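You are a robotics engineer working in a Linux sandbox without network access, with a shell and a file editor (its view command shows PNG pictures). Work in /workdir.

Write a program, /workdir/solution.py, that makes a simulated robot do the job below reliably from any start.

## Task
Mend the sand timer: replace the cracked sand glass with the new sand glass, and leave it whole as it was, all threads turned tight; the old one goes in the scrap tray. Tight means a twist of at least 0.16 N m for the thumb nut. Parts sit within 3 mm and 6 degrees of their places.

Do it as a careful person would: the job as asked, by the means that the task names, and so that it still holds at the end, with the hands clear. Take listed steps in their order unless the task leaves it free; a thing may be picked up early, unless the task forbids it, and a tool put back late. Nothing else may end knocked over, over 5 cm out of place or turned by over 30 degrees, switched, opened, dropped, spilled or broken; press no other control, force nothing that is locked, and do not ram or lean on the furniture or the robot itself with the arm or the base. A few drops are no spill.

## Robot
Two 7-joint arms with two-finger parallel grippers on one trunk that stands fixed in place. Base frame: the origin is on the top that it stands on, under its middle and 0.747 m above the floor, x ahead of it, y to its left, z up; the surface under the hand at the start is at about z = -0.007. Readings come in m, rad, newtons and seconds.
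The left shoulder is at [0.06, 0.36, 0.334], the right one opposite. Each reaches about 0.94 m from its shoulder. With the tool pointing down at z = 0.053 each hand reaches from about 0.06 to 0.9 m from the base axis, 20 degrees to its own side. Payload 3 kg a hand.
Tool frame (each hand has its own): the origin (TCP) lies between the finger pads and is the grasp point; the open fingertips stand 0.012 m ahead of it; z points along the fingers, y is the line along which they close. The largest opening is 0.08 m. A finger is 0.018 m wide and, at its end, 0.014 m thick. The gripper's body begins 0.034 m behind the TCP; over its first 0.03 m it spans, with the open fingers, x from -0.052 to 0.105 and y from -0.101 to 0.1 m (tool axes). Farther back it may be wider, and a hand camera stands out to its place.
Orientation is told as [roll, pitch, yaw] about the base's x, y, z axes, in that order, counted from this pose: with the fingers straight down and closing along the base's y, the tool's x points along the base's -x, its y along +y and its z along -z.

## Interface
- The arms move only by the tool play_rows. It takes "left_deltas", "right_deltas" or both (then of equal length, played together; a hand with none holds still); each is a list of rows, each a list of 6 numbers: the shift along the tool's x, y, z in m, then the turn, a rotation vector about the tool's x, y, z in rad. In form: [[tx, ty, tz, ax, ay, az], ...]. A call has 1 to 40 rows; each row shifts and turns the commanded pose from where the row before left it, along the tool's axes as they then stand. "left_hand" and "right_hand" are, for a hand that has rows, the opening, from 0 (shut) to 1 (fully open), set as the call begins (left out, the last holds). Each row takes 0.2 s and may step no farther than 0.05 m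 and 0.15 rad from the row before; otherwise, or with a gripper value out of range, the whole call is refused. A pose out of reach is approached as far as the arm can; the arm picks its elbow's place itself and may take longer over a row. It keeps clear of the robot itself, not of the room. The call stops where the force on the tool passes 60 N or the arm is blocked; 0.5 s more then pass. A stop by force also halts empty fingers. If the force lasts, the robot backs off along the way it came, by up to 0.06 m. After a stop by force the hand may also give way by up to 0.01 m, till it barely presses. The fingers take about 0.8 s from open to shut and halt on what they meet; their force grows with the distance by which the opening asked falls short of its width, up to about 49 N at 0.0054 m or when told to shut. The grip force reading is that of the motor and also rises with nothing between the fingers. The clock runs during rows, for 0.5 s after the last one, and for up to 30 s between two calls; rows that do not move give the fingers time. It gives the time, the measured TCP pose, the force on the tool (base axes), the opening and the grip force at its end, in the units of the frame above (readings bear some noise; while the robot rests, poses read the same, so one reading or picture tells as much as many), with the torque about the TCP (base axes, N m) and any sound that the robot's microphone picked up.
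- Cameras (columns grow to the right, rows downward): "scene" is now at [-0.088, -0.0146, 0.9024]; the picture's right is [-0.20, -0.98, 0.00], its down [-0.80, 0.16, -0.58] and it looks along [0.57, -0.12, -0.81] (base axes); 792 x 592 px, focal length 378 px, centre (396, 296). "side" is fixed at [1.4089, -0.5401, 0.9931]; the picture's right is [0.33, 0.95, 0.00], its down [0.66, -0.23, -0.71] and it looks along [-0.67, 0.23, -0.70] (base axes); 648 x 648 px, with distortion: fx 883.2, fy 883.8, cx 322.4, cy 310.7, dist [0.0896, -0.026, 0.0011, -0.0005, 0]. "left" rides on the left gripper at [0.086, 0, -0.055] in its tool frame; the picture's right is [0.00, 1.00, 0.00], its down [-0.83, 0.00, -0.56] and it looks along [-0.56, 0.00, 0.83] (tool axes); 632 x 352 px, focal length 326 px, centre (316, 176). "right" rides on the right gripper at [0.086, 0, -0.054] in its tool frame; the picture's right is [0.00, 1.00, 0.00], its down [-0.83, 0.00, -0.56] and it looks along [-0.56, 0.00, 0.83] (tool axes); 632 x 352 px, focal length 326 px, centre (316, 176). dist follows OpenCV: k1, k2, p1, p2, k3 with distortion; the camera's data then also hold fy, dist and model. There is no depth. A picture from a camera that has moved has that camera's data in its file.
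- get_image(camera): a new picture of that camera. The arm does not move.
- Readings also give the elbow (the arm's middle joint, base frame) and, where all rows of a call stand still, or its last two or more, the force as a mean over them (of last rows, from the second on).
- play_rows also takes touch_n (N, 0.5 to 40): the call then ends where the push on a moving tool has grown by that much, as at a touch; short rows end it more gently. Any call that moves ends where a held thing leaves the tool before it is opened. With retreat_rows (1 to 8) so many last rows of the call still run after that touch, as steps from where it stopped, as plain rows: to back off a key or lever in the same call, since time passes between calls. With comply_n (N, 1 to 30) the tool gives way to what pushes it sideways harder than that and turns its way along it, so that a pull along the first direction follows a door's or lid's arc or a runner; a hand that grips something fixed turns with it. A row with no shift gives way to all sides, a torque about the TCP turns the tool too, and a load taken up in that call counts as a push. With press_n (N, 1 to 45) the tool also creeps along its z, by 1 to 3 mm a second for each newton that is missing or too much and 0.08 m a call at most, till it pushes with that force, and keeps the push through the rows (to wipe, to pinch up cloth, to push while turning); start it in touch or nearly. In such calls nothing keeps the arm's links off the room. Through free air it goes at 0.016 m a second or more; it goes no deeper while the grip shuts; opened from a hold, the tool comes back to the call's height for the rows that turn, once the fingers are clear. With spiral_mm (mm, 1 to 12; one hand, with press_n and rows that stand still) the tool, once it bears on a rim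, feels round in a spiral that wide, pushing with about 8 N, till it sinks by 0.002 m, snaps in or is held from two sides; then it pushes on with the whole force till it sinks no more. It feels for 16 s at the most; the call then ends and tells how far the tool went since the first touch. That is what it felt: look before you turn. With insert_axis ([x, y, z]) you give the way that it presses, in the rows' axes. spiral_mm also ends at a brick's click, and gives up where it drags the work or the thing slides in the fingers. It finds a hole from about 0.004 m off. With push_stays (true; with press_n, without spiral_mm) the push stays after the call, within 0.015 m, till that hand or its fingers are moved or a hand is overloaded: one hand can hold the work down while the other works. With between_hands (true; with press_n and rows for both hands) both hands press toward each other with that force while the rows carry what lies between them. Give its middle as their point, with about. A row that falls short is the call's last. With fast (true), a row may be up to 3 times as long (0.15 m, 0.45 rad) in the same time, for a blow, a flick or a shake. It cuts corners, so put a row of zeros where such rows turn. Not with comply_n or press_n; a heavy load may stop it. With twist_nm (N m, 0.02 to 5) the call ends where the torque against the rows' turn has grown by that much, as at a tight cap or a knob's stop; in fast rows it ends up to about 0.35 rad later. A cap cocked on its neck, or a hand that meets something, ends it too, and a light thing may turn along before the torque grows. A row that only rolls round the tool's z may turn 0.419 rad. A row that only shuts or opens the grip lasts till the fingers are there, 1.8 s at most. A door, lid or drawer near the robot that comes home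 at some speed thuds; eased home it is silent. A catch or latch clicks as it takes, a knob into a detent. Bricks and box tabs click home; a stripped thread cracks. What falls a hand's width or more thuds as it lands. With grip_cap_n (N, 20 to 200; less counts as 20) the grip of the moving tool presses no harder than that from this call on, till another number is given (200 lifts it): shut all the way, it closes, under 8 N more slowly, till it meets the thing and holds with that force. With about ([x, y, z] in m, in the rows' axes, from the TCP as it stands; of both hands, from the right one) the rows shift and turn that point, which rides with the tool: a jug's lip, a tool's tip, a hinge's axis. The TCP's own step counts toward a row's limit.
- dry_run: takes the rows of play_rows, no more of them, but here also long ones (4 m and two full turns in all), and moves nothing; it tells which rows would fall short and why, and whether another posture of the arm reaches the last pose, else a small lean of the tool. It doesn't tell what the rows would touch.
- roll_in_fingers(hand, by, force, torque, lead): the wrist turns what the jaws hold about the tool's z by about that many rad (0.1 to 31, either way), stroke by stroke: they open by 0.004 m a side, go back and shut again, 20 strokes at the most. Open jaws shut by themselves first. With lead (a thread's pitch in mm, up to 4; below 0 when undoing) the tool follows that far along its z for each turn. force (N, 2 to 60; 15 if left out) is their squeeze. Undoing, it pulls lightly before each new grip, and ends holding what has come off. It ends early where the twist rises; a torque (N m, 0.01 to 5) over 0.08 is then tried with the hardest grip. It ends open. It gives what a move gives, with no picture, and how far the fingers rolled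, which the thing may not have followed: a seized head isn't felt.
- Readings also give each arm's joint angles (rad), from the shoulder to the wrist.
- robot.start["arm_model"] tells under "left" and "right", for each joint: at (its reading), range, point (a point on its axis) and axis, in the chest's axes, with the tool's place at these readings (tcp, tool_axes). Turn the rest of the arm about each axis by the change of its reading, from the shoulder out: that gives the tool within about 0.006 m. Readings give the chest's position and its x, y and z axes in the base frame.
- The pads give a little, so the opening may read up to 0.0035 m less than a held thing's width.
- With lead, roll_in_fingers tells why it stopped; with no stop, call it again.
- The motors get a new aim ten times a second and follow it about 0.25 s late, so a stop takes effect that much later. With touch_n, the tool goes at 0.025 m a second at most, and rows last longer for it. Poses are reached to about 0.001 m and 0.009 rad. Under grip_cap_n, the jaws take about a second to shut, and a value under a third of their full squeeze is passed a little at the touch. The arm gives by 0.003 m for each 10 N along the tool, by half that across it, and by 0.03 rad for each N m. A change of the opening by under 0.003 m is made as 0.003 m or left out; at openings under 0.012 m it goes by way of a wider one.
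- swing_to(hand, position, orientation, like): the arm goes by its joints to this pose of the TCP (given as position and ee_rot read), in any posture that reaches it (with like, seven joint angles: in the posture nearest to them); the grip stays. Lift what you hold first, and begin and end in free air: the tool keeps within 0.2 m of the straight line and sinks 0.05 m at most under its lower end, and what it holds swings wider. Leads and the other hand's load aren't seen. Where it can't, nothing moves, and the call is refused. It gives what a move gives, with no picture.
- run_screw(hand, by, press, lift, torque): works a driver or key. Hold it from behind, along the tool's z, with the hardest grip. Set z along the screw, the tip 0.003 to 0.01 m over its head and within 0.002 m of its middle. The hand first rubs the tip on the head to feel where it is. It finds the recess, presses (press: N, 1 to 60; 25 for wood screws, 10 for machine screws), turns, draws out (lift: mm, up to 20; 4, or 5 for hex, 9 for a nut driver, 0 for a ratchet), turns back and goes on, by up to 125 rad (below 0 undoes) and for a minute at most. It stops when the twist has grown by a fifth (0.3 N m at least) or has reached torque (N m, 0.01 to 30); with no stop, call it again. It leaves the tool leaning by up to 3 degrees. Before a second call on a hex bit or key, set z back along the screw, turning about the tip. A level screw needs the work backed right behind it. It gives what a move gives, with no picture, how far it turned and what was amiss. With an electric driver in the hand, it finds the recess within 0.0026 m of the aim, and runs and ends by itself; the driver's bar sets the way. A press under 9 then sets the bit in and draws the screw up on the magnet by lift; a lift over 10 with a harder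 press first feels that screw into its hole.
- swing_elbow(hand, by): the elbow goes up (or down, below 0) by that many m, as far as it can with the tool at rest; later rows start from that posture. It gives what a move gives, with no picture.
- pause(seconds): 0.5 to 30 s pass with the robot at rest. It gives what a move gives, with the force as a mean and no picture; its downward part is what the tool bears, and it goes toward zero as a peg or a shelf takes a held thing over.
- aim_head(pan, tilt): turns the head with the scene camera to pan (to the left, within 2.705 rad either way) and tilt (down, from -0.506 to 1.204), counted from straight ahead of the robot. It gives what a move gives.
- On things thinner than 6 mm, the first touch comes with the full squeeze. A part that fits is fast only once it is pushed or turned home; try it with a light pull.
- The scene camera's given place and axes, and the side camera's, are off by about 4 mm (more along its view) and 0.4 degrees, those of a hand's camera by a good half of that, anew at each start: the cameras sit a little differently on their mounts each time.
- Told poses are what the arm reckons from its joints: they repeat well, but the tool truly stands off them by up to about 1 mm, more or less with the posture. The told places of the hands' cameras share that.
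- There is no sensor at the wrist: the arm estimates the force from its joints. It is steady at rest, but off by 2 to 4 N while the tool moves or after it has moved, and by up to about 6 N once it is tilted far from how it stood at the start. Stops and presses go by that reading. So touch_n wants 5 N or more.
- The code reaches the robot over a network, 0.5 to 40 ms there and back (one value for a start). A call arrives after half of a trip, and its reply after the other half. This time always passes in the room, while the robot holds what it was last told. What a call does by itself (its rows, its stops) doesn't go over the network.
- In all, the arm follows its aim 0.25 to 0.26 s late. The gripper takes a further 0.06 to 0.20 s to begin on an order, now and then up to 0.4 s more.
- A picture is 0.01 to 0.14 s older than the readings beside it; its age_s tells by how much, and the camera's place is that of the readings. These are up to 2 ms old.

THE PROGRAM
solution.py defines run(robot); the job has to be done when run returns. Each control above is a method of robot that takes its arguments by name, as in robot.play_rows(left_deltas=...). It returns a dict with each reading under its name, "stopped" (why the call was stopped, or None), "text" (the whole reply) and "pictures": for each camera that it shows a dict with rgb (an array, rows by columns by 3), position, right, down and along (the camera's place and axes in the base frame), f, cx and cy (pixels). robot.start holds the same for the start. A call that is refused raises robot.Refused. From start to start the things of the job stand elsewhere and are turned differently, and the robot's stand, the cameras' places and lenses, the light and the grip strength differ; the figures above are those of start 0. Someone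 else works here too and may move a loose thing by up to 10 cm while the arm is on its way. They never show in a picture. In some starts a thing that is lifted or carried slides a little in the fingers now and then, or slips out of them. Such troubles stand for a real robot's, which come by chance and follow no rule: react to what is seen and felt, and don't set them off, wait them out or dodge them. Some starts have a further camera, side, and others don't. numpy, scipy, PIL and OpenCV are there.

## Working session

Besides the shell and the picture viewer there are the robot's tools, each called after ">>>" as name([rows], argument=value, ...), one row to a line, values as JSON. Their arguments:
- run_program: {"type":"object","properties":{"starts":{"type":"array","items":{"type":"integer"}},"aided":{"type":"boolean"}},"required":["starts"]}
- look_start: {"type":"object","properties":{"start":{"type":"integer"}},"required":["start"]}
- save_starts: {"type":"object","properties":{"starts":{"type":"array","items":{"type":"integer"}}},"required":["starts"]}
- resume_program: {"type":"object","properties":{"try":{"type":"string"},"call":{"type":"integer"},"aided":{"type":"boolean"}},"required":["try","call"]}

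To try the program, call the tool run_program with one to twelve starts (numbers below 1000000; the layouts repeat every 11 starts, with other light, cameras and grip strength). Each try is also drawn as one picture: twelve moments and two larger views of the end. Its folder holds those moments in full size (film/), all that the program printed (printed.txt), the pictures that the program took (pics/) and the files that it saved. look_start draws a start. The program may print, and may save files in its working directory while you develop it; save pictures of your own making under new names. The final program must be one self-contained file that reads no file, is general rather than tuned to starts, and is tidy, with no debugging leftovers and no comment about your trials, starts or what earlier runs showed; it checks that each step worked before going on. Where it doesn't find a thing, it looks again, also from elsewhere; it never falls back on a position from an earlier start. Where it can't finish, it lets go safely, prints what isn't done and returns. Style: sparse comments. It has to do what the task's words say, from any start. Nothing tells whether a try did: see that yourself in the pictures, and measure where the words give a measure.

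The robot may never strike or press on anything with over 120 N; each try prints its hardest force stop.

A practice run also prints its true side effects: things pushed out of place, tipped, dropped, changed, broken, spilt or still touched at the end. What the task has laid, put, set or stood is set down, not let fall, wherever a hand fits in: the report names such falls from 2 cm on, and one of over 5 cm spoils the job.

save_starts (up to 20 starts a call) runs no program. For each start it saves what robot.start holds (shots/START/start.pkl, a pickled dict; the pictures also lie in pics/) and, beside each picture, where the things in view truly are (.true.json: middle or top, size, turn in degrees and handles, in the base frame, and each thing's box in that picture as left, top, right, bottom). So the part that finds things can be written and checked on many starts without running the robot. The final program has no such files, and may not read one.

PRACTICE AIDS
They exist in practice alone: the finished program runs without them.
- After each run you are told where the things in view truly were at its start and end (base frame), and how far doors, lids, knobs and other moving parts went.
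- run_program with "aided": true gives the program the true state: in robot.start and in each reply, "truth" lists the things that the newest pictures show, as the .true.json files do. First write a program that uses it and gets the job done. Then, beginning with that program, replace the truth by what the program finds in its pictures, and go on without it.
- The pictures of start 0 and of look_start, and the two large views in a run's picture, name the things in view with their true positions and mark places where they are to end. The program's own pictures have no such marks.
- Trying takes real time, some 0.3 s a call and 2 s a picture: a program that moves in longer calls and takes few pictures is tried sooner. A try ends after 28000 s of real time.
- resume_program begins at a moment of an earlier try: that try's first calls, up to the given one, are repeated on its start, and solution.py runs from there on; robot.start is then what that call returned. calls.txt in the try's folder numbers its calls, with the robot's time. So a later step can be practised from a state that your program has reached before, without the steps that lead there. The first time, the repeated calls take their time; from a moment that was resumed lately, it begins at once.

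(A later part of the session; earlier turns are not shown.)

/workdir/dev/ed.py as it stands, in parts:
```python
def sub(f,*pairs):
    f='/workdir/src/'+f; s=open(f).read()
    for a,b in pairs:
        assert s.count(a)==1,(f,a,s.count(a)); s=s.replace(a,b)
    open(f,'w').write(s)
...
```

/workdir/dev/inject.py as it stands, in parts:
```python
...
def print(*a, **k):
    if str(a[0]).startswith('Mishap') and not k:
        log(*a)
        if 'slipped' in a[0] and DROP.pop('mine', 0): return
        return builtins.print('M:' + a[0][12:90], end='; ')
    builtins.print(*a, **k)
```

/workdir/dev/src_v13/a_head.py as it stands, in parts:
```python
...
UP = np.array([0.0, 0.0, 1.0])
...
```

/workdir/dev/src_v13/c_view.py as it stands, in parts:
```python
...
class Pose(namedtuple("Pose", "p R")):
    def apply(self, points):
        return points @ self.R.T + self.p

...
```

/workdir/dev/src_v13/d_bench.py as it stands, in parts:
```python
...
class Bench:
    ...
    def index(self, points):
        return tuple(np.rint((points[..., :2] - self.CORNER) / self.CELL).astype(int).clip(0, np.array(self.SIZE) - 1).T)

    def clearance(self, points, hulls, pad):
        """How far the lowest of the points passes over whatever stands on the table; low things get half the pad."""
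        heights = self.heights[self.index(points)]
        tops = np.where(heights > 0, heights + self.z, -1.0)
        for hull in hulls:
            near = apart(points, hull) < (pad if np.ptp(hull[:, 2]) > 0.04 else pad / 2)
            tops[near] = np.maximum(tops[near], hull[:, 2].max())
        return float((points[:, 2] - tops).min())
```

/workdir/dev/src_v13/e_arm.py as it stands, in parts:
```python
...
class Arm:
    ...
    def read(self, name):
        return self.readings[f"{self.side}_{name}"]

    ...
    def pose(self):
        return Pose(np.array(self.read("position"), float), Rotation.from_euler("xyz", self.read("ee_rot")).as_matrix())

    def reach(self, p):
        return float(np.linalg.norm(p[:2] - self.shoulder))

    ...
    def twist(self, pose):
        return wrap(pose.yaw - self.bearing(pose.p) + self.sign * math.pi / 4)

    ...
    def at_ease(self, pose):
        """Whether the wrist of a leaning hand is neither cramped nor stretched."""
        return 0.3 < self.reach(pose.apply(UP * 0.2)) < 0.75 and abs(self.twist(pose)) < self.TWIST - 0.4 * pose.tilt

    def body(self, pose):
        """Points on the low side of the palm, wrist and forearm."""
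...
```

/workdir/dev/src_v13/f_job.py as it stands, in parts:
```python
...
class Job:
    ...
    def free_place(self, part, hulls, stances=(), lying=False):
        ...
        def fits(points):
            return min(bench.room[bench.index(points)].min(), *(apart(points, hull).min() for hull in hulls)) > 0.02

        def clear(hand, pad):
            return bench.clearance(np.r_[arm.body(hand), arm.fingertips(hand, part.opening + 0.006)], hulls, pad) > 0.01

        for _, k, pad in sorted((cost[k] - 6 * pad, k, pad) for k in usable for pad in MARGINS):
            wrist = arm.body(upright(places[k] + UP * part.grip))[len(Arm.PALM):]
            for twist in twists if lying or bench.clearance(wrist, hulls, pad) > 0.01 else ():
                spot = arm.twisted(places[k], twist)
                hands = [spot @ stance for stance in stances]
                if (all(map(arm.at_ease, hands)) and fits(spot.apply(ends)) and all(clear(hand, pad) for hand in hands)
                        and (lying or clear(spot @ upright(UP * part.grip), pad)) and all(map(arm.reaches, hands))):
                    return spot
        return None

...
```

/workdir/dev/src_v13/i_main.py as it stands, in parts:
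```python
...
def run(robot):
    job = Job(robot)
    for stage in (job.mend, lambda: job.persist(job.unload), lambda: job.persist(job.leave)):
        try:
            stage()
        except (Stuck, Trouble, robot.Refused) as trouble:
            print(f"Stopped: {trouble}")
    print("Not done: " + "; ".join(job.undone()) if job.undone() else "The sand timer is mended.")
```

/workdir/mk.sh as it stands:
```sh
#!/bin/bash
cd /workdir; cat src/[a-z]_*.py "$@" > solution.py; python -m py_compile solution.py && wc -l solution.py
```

```bash
cd /workdir && export OMP_NUM_THREADS=1 OPENBLAS_NUM_THREADS=1 && python - <<'EOF'
exec(open('dev/ed.py').read())
sub('e_arm.py',('''        return 0.3 < self.reach(pose.apply(UP * 0.2)) < 0.75 and abs(self.twist(pose)) < self.TWIST - 0.4 * pose.tilt
''','''        return (0.3 < self.reach(pose.apply(UP * 0.2)) < 0.68 + 0.07 * math.cos(pose.tilt)
                and abs(self.twist(pose)) < self.TWIST - 0.4 * pose.tilt)
'''))
sub('d_bench.py',('''    def clearance(self, points, hulls, pad):
''','''    def juts(self, points):
        """Whether any of the points lies far out past the table's side, where a wall may stand."""
        return bool(np.any((self.edge[self.index(points)] == 0) & (np.abs(points[:, 1]) > 0.68)))

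    def clearance(self, points, hulls, pad):
'''))
sub('f_job.py',('''        def clear(hand, pad):
''','''        def easy(hand):
            return arm.at_ease(hand) and not bench.juts(arm.body(hand))

        def clear(hand, pad):
'''),('''if (all(map(arm.at_ease, hands)) and fits''','''if (all(map(easy, hands)) and fits'''))
sub('i_main.py',('''        except (Stuck, Trouble, robot.Refused) as trouble:
            print(f"Stopped: {trouble}")''','''        except Exception as trouble:
            print(f"Stopped: {trouble}")'''))
EOF
./mk.sh && time python dev/t_plan.py > /tmp/after.txt; diff /tmp/before.txt /tmp/after.txt
```

```text
1983 solution.py
1,10c1,10
< 0 r 0.72,-0.28 0.68,-0.52 0.68,-0.58 0.42,-0.10 0.50,-0.02 | 0.53,-0.08/65/0 0.59,-0.11/24/90 0.53,0.02/70/90 0.56,-0.10/20/179 0.52,-0.08/55/10 | 0.54,-0.10/65/0 0.61,-0.13/24/90 0.52,-0.03/70/90 0.50,-0.02/20/179 0.72,-0.22/55/10 |
< 1 r 0.72,-0.28 0.62,-0.60 0.68,-0.58 0.64,-0.20 0.60,-0.52 | 0.55,-0.04/65/0 0.55,-0.06/24/90 0.53,0.00/70/90 0.54,-0.04/20/179 0.54,-0.04/55/10 | 0.60,-0.32/65/0 0.55,-0.05/24/90 0.52,-0.05/70/90 0.62,-0.54/20/179 0.64,-0.56/55/10 |
< 2 r 0.50,-0.16 0.50,-0.20 0.54,-0.16 0.42,-0.10 0.52,-0.06 | 0.32,-0.10/65/0 0.55,0.07/24/90 0.54,0.01/70/90 0.54,-0.08/20/179 0.56,-0.02/55/10 | 0.33,-0.12/65/0 0.55,0.09/25/90 0.55,-0.02/70/90 0.52,-0.06/20/179 0.50,-0.34/55/10 |
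< 3 r 0.48,-0.10 0.42,-0.14 0.54,-0.12 0.38,-0.04 0.38,0.10 | 0.32,-0.14/65/0 0.55,0.32/24/90 0.53,0.53/70/90 0.52,0.48/20/179 0.50,0.46/55/10 | 0.36,-0.13/65/0 0.35,-0.31/24/90 0.45,-0.40/70/90 0.34,-0.24/20/179 0.48,-0.36/55/10 |
< 4 r 0.50,-0.18 0.54,-0.22 0.56,-0.18 0.40,-0.12 0.52,-0.10 | 0.55,-0.02/65/0 0.55,-0.01/25/90 0.55,-0.03/70/90 0.54,-0.10/20/179 0.58,-0.02/55/10 | 0.53,-0.02/65/0 0.55,0.01/25/90 0.57,-0.06/70/90 0.52,-0.10/20/179 0.56,-0.06/55/10 |
< 5 r 0.66,-0.50 0.72,-0.46 0.72,-0.52 0.70,-0.18 0.64,-0.42 | 0.55,-0.02/65/0 0.61,-0.07/24/90 0.57,0.00/70/90 0.56,-0.04/20/179 0.56,-0.04/55/10 | 0.58,-0.38/65/0 0.61,-0.07/24/90 0.46,-0.73/70/90 0.64,-0.44/20/179 0.68,-0.50/55/10 |
< 6 r 0.44,-0.38 0.48,-0.40 0.44,-0.44 0.34,-0.22 0.54,0.12 | 0.39,0.14/65/0 0.42,0.12/24/90 0.57,0.08/70/90 0.46,0.12/20/179 0.58,0.08/55/10 | 0.47,0.12/65/0 0.42,0.12/24/90 0.57,0.05/70/90 0.56,0.10/20/179 0.48,-0.46/55/10 |
< 7 r 0.38,-0.12 0.48,-0.12 0.44,-0.12 0.40,-0.02 0.50,-0.06 | 0.49,0.52/65/0 0.49,0.37/24/90 0.50,0.59/70/90 0.56,-0.10/20/179 0.48,0.52/55/10 | 0.32,-0.12/65/0 0.49,-0.37/24/90 0.47,-0.38/70/90 0.50,-0.04/20/179 0.56,-0.06/55/10 |
< 8 r 0.76,-0.40 0.72,-0.24 0.56,-0.72 0.60,-0.62 0.74,-0.32 | 0.53,-0.02/65/0 0.55,-0.05/25/90 0.53,-0.02/70/90 0.52,-0.04/20/179 0.52,-0.02/55/10 | 0.66,-0.28/65/0 0.67,-0.28/24/90 0.68,-0.19/70/90 0.72,-0.32/20/179 0.62,-0.76/55/10 |
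< 9 r 0.56,0.14 0.52,-0.38 0.58,0.10 0.42,-0.38 0.50,0.18 | 0.41,0.14/65/0 0.44,0.12/24/90 0.49,0.18/70/90 0.50,0.12/20/179 0.54,0.12/55/10 | 0.59,-0.16/65/0 0.46,0.12/25/90 0.59,-0.44/70/90 0.50,0.18/20/179 0.56,-0.40/55/10 |
---
> 0 r 0.72,-0.28 0.68,-0.52 0.68,-0.58 0.42,-0.10 0.50,-0.02 | 0.53,-0.08/65/0 0.59,-0.11/24/90 0.51,0.00/70/90 0.56,-0.10/20/179 0.56,0.00/55/10 | 0.54,-0.10/65/0 0.61,-0.13/24/90 0.52,-0.01/70/90 0.50,-0.02/20/179 0.72,-0.22/55/10 |
> 1 r 0.72,-0.28 0.62,-0.60 0.68,-0.58 0.64,-0.20 0.60,-0.52 | 0.53,0.00/65/0 0.55,-0.06/24/90 0.37,0.08/70/90 0.54,-0.04/20/179 0.52,-0.02/55/10 | 0.60,-0.32/65/0 0.55,-0.05/24/90 0.52,-0.05/70/90 0.62,-0.54/20/179 0.64,-0.70/55/10 |
> 2 r 0.50,-0.16 0.50,-0.20 0.54,-0.16 0.42,-0.10 0.52,-0.06 | 0.52,0.14/65/0 0.55,0.07/24/90 0.54,0.01/70/90 0.54,-0.08/20/179 0.56,-0.12/55/10 | 0.33,-0.12/65/0 0.55,0.08/25/90 0.51,-0.42/70/90 0.52,-0.06/20/179 0.50,-0.34/55/10 |
> 3 r 0.48,-0.10 0.42,-0.14 0.54,-0.12 0.38,-0.04 0.38,0.10 | 0.53,0.48/65/0 0.55,0.32/24/90 0.52,0.53/70/90 0.52,0.48/20/179 0.50,0.46/55/10 | 0.36,-0.13/65/0 0.35,-0.31/24/90 0.45,-0.40/70/90 0.34,-0.24/20/179 0.48,-0.36/55/10 |
> 4 r 0.50,-0.18 0.54,-0.22 0.56,-0.18 0.40,-0.12 0.52,-0.10 | 0.53,0.14/65/0 0.55,-0.01/25/90 0.55,-0.03/70/90 0.54,-0.10/20/179 0.44,0.44/55/10 | 0.56,-0.28/65/0 0.55,0.01/25/90 0.57,-0.38/70/90 0.52,-0.10/20/179 0.58,-0.08/54/9 |
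> 5 r 0.66,-0.50 0.72,-0.46 0.72,-0.52 0.70,-0.18 0.64,-0.42 | 0.56,0.02/65/0 0.61,-0.06/24/90 0.34,0.21/70/90 0.56,-0.04/20/179 0.54,-0.02/55/10 | 0.58,-0.38/65/0 0.61,-0.07/24/90 0.54,-0.05/70/90 0.64,-0.44/20/179 0.66,-0.08/55/10 |
> 6 r 0.44,-0.38 0.48,-0.40 0.44,-0.44 0.34,-0.22 0.54,0.12 | 0.39,0.14/65/0 0.42,0.12/24/90 0.54,0.51/70/90 0.46,0.12/20/179 0.52,0.44/55/10 | 0.55,-0.18/65/0 0.42,0.12/24/90 0.57,0.05/70/90 0.56,0.10/20/179 0.48,-0.46/55/10 |
> 7 r 0.38,-0.12 0.48,-0.12 0.44,-0.12 0.40,-0.02 0.50,-0.06 | 0.49,0.52/65/0 0.49,0.37/24/90 0.53,0.42/70/90 0.56,-0.10/20/179 0.48,0.52/55/10 | 0.32,-0.12/65/0 0.49,-0.37/24/90 0.47,-0.38/70/90 0.50,-0.04/20/179 0.56,-0.04/55/10 |
> 8 r 0.76,-0.40 0.72,-0.24 0.56,-0.72 0.60,-0.62 0.74,-0.32 | 0.32,0.20/65/0 0.55,-0.05/25/90 0.32,0.19/70/90 0.52,-0.04/20/179 0.52,-0.02/55/10 | 0.66,-0.29/65/0 0.67,-0.28/24/90 0.68,-0.19/70/90 0.72,-0.32/20/179 0.70,-0.58/50/14 |
> 9 r 0.56,0.14 0.52,-0.38 0.58,0.10 0.42,-0.38 0.50,0.18 | 0.41,0.14/65/0 0.44,0.12/24/90 0.49,0.18/70/90 0.50,0.12/20/179 0.54,0.12/55/10 | 0.60,-0.18/65/0 0.46,0.12/25/90 0.59,-0.46/70/90 0.50,0.18/20/179 0.56,-0.40/55/10 |
real	2m19.305s
user	4m11.576s
sys	0m0.291s
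```

```bash
cd /workdir && export OMP_NUM_THREADS=1 OPENBLAS_NUM_THREADS=1 && python - <<'EOF'
exec(open('dev/ed.py').read())
sub('f_job.py',('''        def easy(hand):
            return arm.at_ease(hand) and not bench.juts(arm.body(hand))

''',''),('''                if (all(map(easy, hands)) and fits(spot.apply(ends)) and all(clear(hand, pad) for hand in hands)
''','''                if (all(map(arm.at_ease, hands)) and fits(spot.apply(ends))
                        and all(clear(hand, pad) and not bench.juts(arm.body(hand)) for hand in hands)
'''))
EOF
./mk.sh && time python dev/t_plan.py > /tmp/after2.txt; diff /tmp/after.txt /tmp/after2.txt && echo same; diff -r dev/src_v13 src; python -m pyflakes solution.py 2>&1 | head
```

```text
1981 solution.py
same
diff -r dev/src_v13/d_bench.py src/d_bench.py
109a110,113
>     def juts(self, points):
>         """Whether any of the points lies far out past the table's side, where a wall may stand."""
>         return bool(np.any((self.edge[self.index(points)] == 0) & (np.abs(points[:, 1]) > 0.68)))
> 
diff -r dev/src_v13/e_arm.py src/e_arm.py
60c60,61
<         return 0.3 < self.reach(pose.apply(UP * 0.2)) < 0.75 and abs(self.twist(pose)) < self.TWIST - 0.4 * pose.tilt
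---
>         return (0.3 < self.reach(pose.apply(UP * 0.2)) < 0.68 + 0.07 * math.cos(pose.tilt)
>                 and abs(self.twist(pose)) < self.TWIST - 0.4 * pose.tilt)
diff -r dev/src_v13/f_job.py src/f_job.py
439c439,440
<                 if (all(map(arm.at_ease, hands)) and fits(spot.apply(ends)) and all(clear(hand, pad) for hand in hands)
---
>                 if (all(map(arm.at_ease, hands)) and fits(spot.apply(ends))
>                         and all(clear(hand, pad) and not bench.juts(arm.body(hand)) for hand in hands)
diff -r dev/src_v13/g_nuts.py src/g_nuts.py
177,178c177,179
<                 arm.shift(UP * 0.01, 4)
<                 arm.roll(angle, by, rate=0.12)
---
>                 stopped = arm.shift(UP * 0.01, 4)
>                 if not stopped:
>                     arm.roll(angle, by, rate=0.12)
diff -r dev/src_v13/i_main.py src/i_main.py
106c106
<         except (Stuck, Trouble, robot.Refused) as trouble:
---
>         except Exception as trouble:
python3.13: No module named pyflakes
real	1m25.219s
user	2m37.512s
sys	0m0.302s
```

```bash
cd /workdir && ./mk.sh && cat src/[a-z]_*.py | cmp - solution.py && echo clean && cp solution.py dev/solution_v14.py && rm -rf dev/src_v14 && cp -r src dev/src_v14 && grep -n "truth\|open(\|pickle\|imwrite\|time.sleep" solution.py; ls runs | tail -5
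```

```text
1981 solution.py
clean
075_start133
075_start134
075_start135
075_start136
075_start137
```

>>> run_program(starts=[138,139,140,141,142,143,144,145,146,147,148,149], aided=false)

```text
start 138: the program ran to its end; ended at 1819 s after 1224 calls; force stops 0; side effects: none; picture: runs/076_start138/film.png
truly, at the start (base frame, m): timer frame middle [0.425, -0.062, 0.077], turned 112.0 degrees; new sand glass middle [0.54, 0.219, 0.058], turned 4.0 degrees; top plate middle [0.425, -0.062, 0.155], turned 112.0 degrees; thumb nut middle [0.383, -0.079, 0.162], turned 112.0 degrees; thumb nut middle [0.46, -0.089, 0.162], turned 112.0 degrees; thumb nut middle [0.431, -0.017, 0.162], turned 112.0 degrees; cracked sand glass middle [0.425, -0.062, 0.08], turned 112.0 degrees; scrap tray top [0.502, -0.276, -0.004], turned 67.0 degrees; scrap tray middle [0.502, -0.276, 0.007], turned 67.0 degrees; spares board middle [0.516, 0.294, -0.001], turned 82.0 degrees
truly, at the end (base frame, m): timer frame middle [0.425, -0.062, 0.077], turned 112.0 degrees; new sand glass middle [0.425, -0.062, 0.08], turned -112.0 degrees; cork cup middle [0.425, -0.062, 0.136], turned -6.0 degrees; top plate middle [0.424, -0.061, 0.155], turned 112.0 degrees; thumb nut middle [0.383, -0.078, 0.162], turned 120.0 degrees; thumb nut middle [0.46, -0.089, 0.162], turned 54.0 degrees; thumb nut middle [0.431, -0.017, 0.162], turned 52.0 degrees; cracked sand glass middle [0.504, -0.278, 0.054], turned 60.0 degrees; scrap tray top [0.502, -0.276, -0.004], turned 67.0 degrees; polishing cloth middle [0.359, 0.565, 0.019], its own corners [[0.374, 0.549, -0.007], [0.343, 0.658, 0.0], [0.332, 0.507, 0.044], [0.33, 0.448, -0.007]], 19% lying open
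The sand timer is mended.

start 139: the program ran to its end; ended at 1806 s after 1236 calls; force stops 0; side effects: none; picture: runs/076_start139/film.png
truly, at the start (base frame, m): timer frame middle [0.499, 0.13, 0.081], turned 133.0 degrees; new sand glass middle [0.411, 0.318, 0.061], turned -158.0 degrees; top plate middle [0.499, 0.13, 0.159], turned 133.0 degrees; thumb nut middle [0.466, 0.099, 0.166], turned 133.0 degrees; thumb nut middle [0.542, 0.117, 0.166], turned 133.0 degrees; thumb nut middle [0.488, 0.174, 0.166], turned 133.0 degrees; cracked sand glass middle [0.499, 0.13, 0.083], turned 133.0 degrees; scrap tray top [0.49, -0.223, -0.001], turned 104.0 degrees; spares board middle [0.44, 0.363, 0.002], turned 88.0 degrees; scrap tray middle [0.49, -0.223, 0.01], turned 104.0 degrees
truly, at the end (base frame, m): timer frame middle [0.499, 0.129, 0.081], turned 134.0 degrees; new sand glass middle [0.5, 0.129, 0.083], turned -145.0 degrees; top plate middle [0.499, 0.13, 0.159], turned 134.0 degrees; thumb nut middle [0.466, 0.098, 0.166], turned 47.0 degrees; thumb nut middle [0.542, 0.117, 0.166], turned 37.0 degrees; thumb nut middle [0.488, 0.173, 0.166], turned 120.0 degrees; cracked sand glass middle [0.49, -0.224, 0.057], turned 71.0 degrees; scrap tray top [0.49, -0.223, -0.001], turned 104.0 degrees; polishing cloth middle [0.338, 0.627, 0.023], its own corners [[0.353, 0.612, -0.004], [0.319, 0.72, 0.004], [0.312, 0.569, 0.048], [0.311, 0.51, -0.004]], 19% lying open
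The sand timer is mended.

start 140: the program ran to its end; ended at 2111 s after 1094 calls; force stops 0; side effects: timer cracked was dropped, not set down; picture: runs/076_start140/film.png
truly, at the start (base frame, m): timer frame middle [0.498, -0.215, 0.075], turned 59.0 degrees; new sand glass middle [0.362, -0.012, 0.056], turned -26.0 degrees; top plate middle [0.498, -0.215, 0.154], turned 59.0 degrees; thumb nut middle [0.459, -0.192, 0.161], turned 59.0 degrees; thumb nut middle [0.497, -0.26, 0.161], turned 59.0 degrees; thumb nut middle [0.537, -0.193, 0.161], turned 59.0 degrees; cracked sand glass middle [0.498, -0.215, 0.078], turned 59.0 degrees; scrap tray top [0.661, -0.448, -0.006], turned 126.0 degrees; timer leaflet middle [0.249, -0.305, 0.123], turned 130.0 degrees
truly, at the end (base frame, m): timer frame middle [0.5, -0.214, 0.075], turned 13.0 degrees; new sand glass middle [0.362, -0.012, 0.056], turned -26.0 degrees; cork cup middle [0.741, -0.319, -0.004], turned 54.0 degrees; top plate middle [0.62, -0.619, 0.003], turned 27.0 degrees; thumb nut middle [0.58, -0.719, 0.0], turned 163.0 degrees; thumb nut middle [0.501, -0.739, 0.0], turned -154.0 degrees; thumb nut middle [0.719, -0.239, 0.0], turned 179.0 degrees; cracked sand glass middle [0.452, -0.397, 0.013], turned 19.0 degrees; scrap tray top [0.661, -0.448, -0.006], turned 126.0 degrees
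Mishap: the second thumb nut slipped out of the fingers
Mishap: the cracked glass slipped out of the fingers
Stopped: the cracked glass can't be set upright
Not done: the cracked glass isn't in the scrap tray; the new glass isn't in its place; the cup isn't in its place; the top plate isn't in its place; the first thumb nut isn't felt to be tight; the second thumb nut isn't felt to be tight; the third thumb nut isn't felt to be tight

start 141: the program ran to its end; ended at 1983 s after 1325 calls; force stops 0; side effects: none; picture: runs/076_start141/film.png
truly, at the start (base frame, m): timer frame middle [0.448, -0.053, 0.076], turned 48.0 degrees; new sand glass middle [0.372, 0.283, 0.057], turned 81.0 degrees; top plate middle [0.448, -0.053, 0.154], turned 48.0 degrees; thumb nut middle [0.415, -0.023, 0.161], turned 48.0 degrees; thumb nut middle [0.439, -0.097, 0.161], turned 48.0 degrees; thumb nut middle [0.491, -0.039, 0.161], turned 48.0 degrees; cracked sand glass middle [0.448, -0.053, 0.079], turned 48.0 degrees; scrap tray top [0.516, -0.245, -0.005], turned 63.0 degrees; scrap tray middle [0.516, -0.245, 0.006], turned 63.0 degrees
truly, at the end (base frame, m): timer frame middle [0.448, -0.055, 0.076], turned 48.0 degrees; new sand glass middle [0.449, -0.054, 0.079], turned 20.0 degrees; top plate middle [0.448, -0.054, 0.154], turned -72.0 degrees; thumb nut middle [0.414, -0.025, 0.161], turned -15.0 degrees; thumb nut middle [0.439, -0.099, 0.161], turned -10.0 degrees; thumb nut middle [0.491, -0.04, 0.161], turned -11.0 degrees; cracked sand glass middle [0.516, -0.245, 0.053], turned -50.0 degrees; scrap tray top [0.516, -0.245, -0.005], turned 63.0 degrees
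Mishap: the top plate stands too close to something
The sand timer is mended.

start 142: the program ran to its end; ended at 1811 s after 1202 calls; force stops 0; side effects: none; picture: runs/076_start142/film.png
truly, at the start (base frame, m): timer frame middle [0.503, 0.062, 0.079], turned 133.0 degrees; new sand glass middle [0.433, 0.357, 0.06], turned 76.0 degrees; top plate middle [0.503, 0.062, 0.157], turned 133.0 degrees; thumb nut middle [0.47, 0.031, 0.164], turned 133.0 degrees; thumb nut middle [0.546, 0.049, 0.164], turned 133.0 degrees; thumb nut middle [0.493, 0.106, 0.164], turned 133.0 degrees; cracked sand glass middle [0.503, 0.062, 0.082], turned 133.0 degrees; scrap tray top [0.514, -0.151, -0.002], turned 130.0 degrees; scrap tray middle [0.514, -0.151, 0.009], turned 130.0 degrees; spares board middle [0.418, 0.416, 0.001], turned 95.0 degrees
truly, at the end (base frame, m): timer frame middle [0.503, 0.061, 0.079], turned 134.0 degrees; new sand glass middle [0.503, 0.062, 0.082], turned -41.0 degrees; cork cup middle [0.502, 0.062, 0.139], turned 136.0 degrees; top plate middle [0.503, 0.062, 0.157], turned 134.0 degrees; thumb nut middle [0.471, 0.03, 0.164], turned 80.0 degrees; thumb nut middle [0.546, 0.048, 0.164], turned 85.0 degrees; thumb nut middle [0.493, 0.105, 0.164], turned 79.0 degrees; cracked sand glass middle [0.515, -0.151, 0.056], turned -160.0 degrees; scrap tray top [0.514, -0.151, -0.002], turned 130.0 degrees
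The sand timer is mended.

start 143: the program ran to its end; ended at 1790 s after 1238 calls; force stops 0; side effects: none; picture: runs/076_start143/film.png
truly, at the start (base frame, m): timer frame middle [0.501, -0.276, 0.078], turned 107.0 degrees; new sand glass middle [0.351, 0.006, 0.059], turned 42.0 degrees; top plate middle [0.501, -0.276, 0.157], turned 107.0 degrees; thumb nut middle [0.458, -0.289, 0.164], turned 107.0 degrees; thumb nut middle [0.534, -0.306, 0.164], turned 107.0 degrees; thumb nut middle [0.511, -0.232, 0.164], turned 107.0 degrees; cracked sand glass middle [0.501, -0.276, 0.081], turned 107.0 degrees; scrap tray top [0.726, -0.397, -0.003], turned 141.0 degrees; timer leaflet middle [0.331, -0.377, 0.126], turned 131.0 degrees
truly, at the end (base frame, m): timer frame middle [0.5, -0.276, 0.078], turned 107.0 degrees; new sand glass middle [0.5, -0.276, 0.081], turned -72.0 degrees; top plate middle [0.501, -0.277, 0.157], turned 107.0 degrees; thumb nut middle [0.457, -0.289, 0.164], turned 32.0 degrees; thumb nut middle [0.533, -0.307, 0.164], turned 63.0 degrees; thumb nut middle [0.511, -0.233, 0.164], turned 133.0 degrees; cracked sand glass middle [0.726, -0.396, 0.055], turned 170.0 degrees; scrap tray top [0.726, -0.397, -0.003], turned 141.0 degrees
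Mishap: the first thumb nut isn't between the fingers
The sand timer is mended.

start 144: the program ran to its end; ended at 1897 s after 1267 calls; force stops 0; side effects: none; picture: runs/076_start144/film.png
truly, at the start (base frame, m): timer frame middle [0.441, -0.2, 0.083], turned 115.0 degrees; new sand glass middle [0.322, -0.063, 0.064], turned 76.0 degrees; top plate middle [0.441, -0.2, 0.161], turned 115.0 degrees; thumb nut middle [0.401, -0.219, 0.168], turned 115.0 degrees; thumb nut middle [0.478, -0.225, 0.168], turned 115.0 degrees; thumb nut middle [0.445, -0.155, 0.168], turned 115.0 degrees; cracked sand glass middle [0.441, -0.2, 0.086], turned 115.0 degrees; scrap tray top [0.67, -0.399, 0.002], turned 137.0 degrees; scrap tray middle [0.67, -0.399, 0.013], turned 137.0 degrees
truly, at the end (base frame, m): timer frame middle [0.442, -0.2, 0.083], turned 116.0 degrees; new sand glass middle [0.443, -0.2, 0.086], turned -39.0 degrees; top plate middle [0.442, -0.2, 0.161], turned 116.0 degrees; thumb nut middle [0.402, -0.22, 0.168], turned 81.0 degrees; thumb nut middle [0.479, -0.225, 0.168], turned 38.0 degrees; thumb nut middle [0.446, -0.155, 0.168], turned 134.0 degrees; cracked sand glass middle [0.67, -0.399, 0.06], turned 169.0 degrees; scrap tray top [0.67, -0.399, 0.002], turned 137.0 degrees
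Mishap: the cup can't be gripped
The sand timer is mended.

start 145: the program ran to its end; ended at 1824 s after 1223 calls; force stops 0; side effects: none; picture: runs/076_start145/film.png
truly, at the start (base frame, m): timer frame middle [0.363, 0.07, 0.081], turned 110.0 degrees; new sand glass middle [0.436, 0.281, 0.062], turned -157.0 degrees; top plate middle [0.363, 0.07, 0.159], turned 110.0 degrees; thumb nut middle [0.321, 0.055, 0.166], turned 110.0 degrees; thumb nut middle [0.398, 0.041, 0.166], turned 110.0 degrees; thumb nut middle [0.371, 0.114, 0.166], turned 110.0 degrees; cracked sand glass middle [0.363, 0.07, 0.084], turned 110.0 degrees; scrap tray top [0.39, -0.261, 0.0], turned 54.0 degrees; scrap tray middle [0.39, -0.261, 0.011], turned 54.0 degrees; spares board middle [0.472, 0.321, 0.003], turned 75.0 degrees; timer leaflet middle [0.16, 0.023, 0.128], turned 86.0 degrees
truly, at the end (base frame, m): timer frame middle [0.362, 0.071, 0.081], turned 110.0 degrees; new sand glass middle [0.363, 0.071, 0.084], turned -167.0 degrees; top plate middle [0.363, 0.07, 0.159], turned 110.0 degrees; thumb nut middle [0.32, 0.056, 0.166], turned -2.0 degrees; thumb nut middle [0.397, 0.042, 0.166], turned 38.0 degrees; thumb nut middle [0.37, 0.115, 0.166], turned 113.0 degrees; cracked sand glass middle [0.39, -0.26, 0.058], turned 70.0 degrees; scrap tray top [0.39, -0.261, 0.0], turned 54.0 degrees; polishing cloth middle [0.35, 0.616, 0.023], its own corners [[0.365, 0.6, -0.003], [0.334, 0.709, 0.004], [0.324, 0.558, 0.048], [0.322, 0.499, -0.003]], 19% lying open
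The sand timer is mended.

start 146: the program ran to its end; ended at 1779 s after 1207 calls; force stops 0; side effects: none; picture: runs/076_start146/film.png
truly, at the start (base frame, m): timer frame middle [0.544, 0.058, 0.081], turned 61.0 degrees; new sand glass middle [0.501, 0.269, 0.062], turned -107.0 degrees; top plate middle [0.544, 0.058, 0.16], turned 61.0 degrees; thumb nut middle [0.504, 0.079, 0.167], turned 61.0 degrees; thumb nut middle [0.545, 0.013, 0.167], turned 61.0 degrees; thumb nut middle [0.582, 0.081, 0.167], turned 61.0 degrees; cracked sand glass middle [0.544, 0.058, 0.084], turned 61.0 degrees; scrap tray top [0.497, -0.222, 0.0], turned 103.0 degrees; spares board middle [0.509, 0.312, 0.003], turned 89.0 degrees; scrap tray middle [0.497, -0.222, 0.011], turned 103.0 degrees
truly, at the end (base frame, m): timer frame middle [0.544, 0.057, 0.081], turned 61.0 degrees; new sand glass middle [0.544, 0.057, 0.084], turned -47.0 degrees; cork cup middle [0.544, 0.057, 0.141], turned 64.0 degrees; top plate middle [0.545, 0.057, 0.16], turned 61.0 degrees; thumb nut middle [0.505, 0.079, 0.167], turned -15.0 degrees; thumb nut middle [0.545, 0.012, 0.167], turned 39.0 degrees; thumb nut middle [0.583, 0.08, 0.167], turned -53.0 degrees; cracked sand glass middle [0.5, -0.221, 0.058], turned -50.0 degrees; scrap tray top [0.497, -0.222, 0.0], turned 103.0 degrees; polishing cloth middle [0.352, 0.603, 0.023], its own corners [[0.367, 0.587, -0.003], [0.336, 0.697, 0.004], [0.325, 0.545, 0.049], [0.323, 0.487, -0.003]], 19% lying open
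The sand timer is mended.

start 147: the program ran to its end; ended at 1826 s after 1196 calls; force stops 0; side effects: none; picture: runs/076_start147/film.png
truly, at the start (base frame, m): timer frame middle [0.36, 0.054, 0.083], turned 123.0 degrees; new sand glass middle [0.42, 0.228, 0.064], turned 56.0 degrees; top plate middle [0.36, 0.054, 0.161], turned 123.0 degrees; thumb nut middle [0.322, 0.03, 0.168], turned 123.0 degrees; thumb nut middle [0.4, 0.034, 0.168], turned 123.0 degrees; thumb nut middle [0.357, 0.099, 0.168], turned 123.0 degrees; cracked sand glass middle [0.36, 0.054, 0.086], turned 123.0 degrees; scrap tray top [0.413, -0.284, 0.002], turned 112.0 degrees; spares board middle [0.439, 0.283, 0.005], turned 97.0 degrees; scrap tray middle [0.413, -0.284, 0.013], turned 112.0 degrees
truly, at the end (base frame, m): timer frame middle [0.36, 0.054, 0.083], turned 123.0 degrees; new sand glass middle [0.36, 0.054, 0.086], turned 39.0 degrees; top plate middle [0.36, 0.054, 0.161], turned 122.0 degrees; thumb nut middle [0.322, 0.029, 0.168], turned -119.0 degrees; thumb nut middle [0.4, 0.033, 0.168], turned 85.0 degrees; thumb nut middle [0.357, 0.099, 0.168], turned 82.0 degrees; cracked sand glass middle [0.415, -0.284, 0.06], turned 60.0 degrees; scrap tray top [0.413, -0.284, 0.002], turned 112.0 degrees
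The sand timer is mended.

start 148: the program ran to its end; ended at 1734 s after 1193 calls; force stops 0; side effects: none; picture: runs/076_start148/film.png
truly, at the start (base frame, m): timer frame middle [0.472, -0.207, 0.081], turned 170.0 degrees; new sand glass middle [0.343, 0.013, 0.061], turned 110.0 degrees; top plate middle [0.472, -0.207, 0.159], turned 170.0 degrees; thumb nut middle [0.465, -0.251, 0.166], turned 170.0 degrees; thumb nut middle [0.514, -0.191, 0.166], turned 170.0 degrees; thumb nut middle [0.437, -0.178, 0.166], turned 170.0 degrees; cracked sand glass middle [0.472, -0.207, 0.083], turned 170.0 degrees; scrap tray top [0.754, -0.346, -0.001], turned 108.0 degrees; timer leaflet middle [0.278, -0.292, 0.128], turned 137.0 degrees; spares board middle [0.354, 0.063, 0.002], turned 112.0 degrees
truly, at the end (base frame, m): timer frame middle [0.471, -0.208, 0.081], turned 171.0 degrees; new sand glass middle [0.472, -0.208, 0.083], turned 61.0 degrees; top plate middle [0.471, -0.207, 0.159], turned 171.0 degrees; thumb nut middle [0.464, -0.252, 0.166], turned 136.0 degrees; thumb nut middle [0.513, -0.192, 0.166], turned 67.0 degrees; thumb nut middle [0.436, -0.179, 0.166], turned 117.0 degrees; cracked sand glass middle [0.754, -0.346, 0.057], turned 171.0 degrees; scrap tray top [0.754, -0.346, -0.001], turned 108.0 degrees
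The sand timer is mended.

start 149: the program ran to its end; ended at 1881 s after 1244 calls; force stops 1, the hardest at 60 N; side effects: none; picture: runs/076_start149/film.png
truly, at the start (base frame, m): timer frame middle [0.425, -0.062, 0.077], turned 112.0 degrees; new sand glass middle [0.54, 0.219, 0.058], turned 4.0 degrees; top plate middle [0.425, -0.062, 0.155], turned 112.0 degrees; thumb nut middle [0.383, -0.079, 0.162], turned 112.0 degrees; thumb nut middle [0.46, -0.089, 0.162], turned 112.0 degrees; thumb nut middle [0.431, -0.017, 0.162], turned 112.0 degrees; cracked sand glass middle [0.425, -0.062, 0.08], turned 112.0 degrees; scrap tray top [0.502, -0.276, -0.004], turned 67.0 degrees; scrap tray middle [0.502, -0.276, 0.007], turned 67.0 degrees
truly, at the end (base frame, m): timer frame middle [0.424, -0.062, 0.077], turned 112.0 degrees; new sand glass middle [0.424, -0.062, 0.08], turned 7.0 degrees; cork cup middle [0.423, -0.062, 0.136], turned 108.0 degrees; top plate middle [0.426, -0.062, 0.155], turned 112.0 degrees; thumb nut middle [0.383, -0.079, 0.162], turned 62.0 degrees; thumb nut middle [0.46, -0.09, 0.162], turned 160.0 degrees; thumb nut middle [0.43, -0.017, 0.162], turned 75.0 degrees; cracked sand glass middle [0.499, -0.276, 0.054], turned 58.0 degrees; scrap tray top [0.502, -0.276, -0.004], turned 67.0 degrees; polishing cloth middle [0.359, 0.565, 0.019], its own corners [[0.374, 0.549, -0.007], [0.343, 0.658, 0.0], [0.332, 0.507, 0.044], [0.33, 0.448, -0.007]], 19% lying open
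The sand timer is mended.
```

```bash
cd /workdir && ls runs/076_start140 && ls runs/076_start140/pics | wc -l && wc -l runs/076_start140/calls.txt && cat v/tp.py && grep -n -i "stopp\|left the\|slip" runs/076_start140/calls.txt | tail -30 | cut -c1-220; tail -5 runs/076_start140/calls.txt | cut -c1-300
```

```text
calls.txt
film
film.png
pics
printed.txt
solution.py
392
1094 runs/076_start140/calls.txt
# pictures of a clean run between two times: tp.py RUN cols scale t0 t1 [every]
import sys,glob,cv2,numpy as np
run,cols,s,t0,t1=sys.argv[1],int(sys.argv[2]),float(sys.argv[3]),float(sys.argv[4]),float(sys.argv[5]); ev=int(sys.argv[6]) if len(sys.argv)>6 else 1
C=[l.split() for l in open(f'/workdir/runs/{run}/calls.txt') if 'get_image' in l]
F=sorted((f for f in glob.glob(f'/workdir/runs/{run}/pics/*.png') if '/000_' not in f),key=lambda f:int(f.split('/')[-1].split('_')[0]))
I=[]
for c,f in [(c,f) for c,f in zip(C,F) if t0<=float(c[1])<=t1][::ev]:
    im=cv2.resize(cv2.imread(f),(int(632*s),int(352*s)),interpolation=cv2.INTER_AREA); cv2.putText(im,f'#{c[0]} {c[1]} {f.split("_")[-1][0]}',(3,14),0,0.5,(0,255,255),1); I.append(im)
print(len(C),len(F),len(I)); I+=[I[0]*0]*(-len(I)%cols)
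cv2.imwrite('/tmp/m.png',np.vstack([np.hstack(I[k:k+cols]) for k in range(0,len(I),cols)]))
1090 2103.2 s play_rows
1091 2105.1 s play_rows
1092 2107.4 s play_rows
1093 2108.4 s play_rows
1094 2111.0 s play_rows
```

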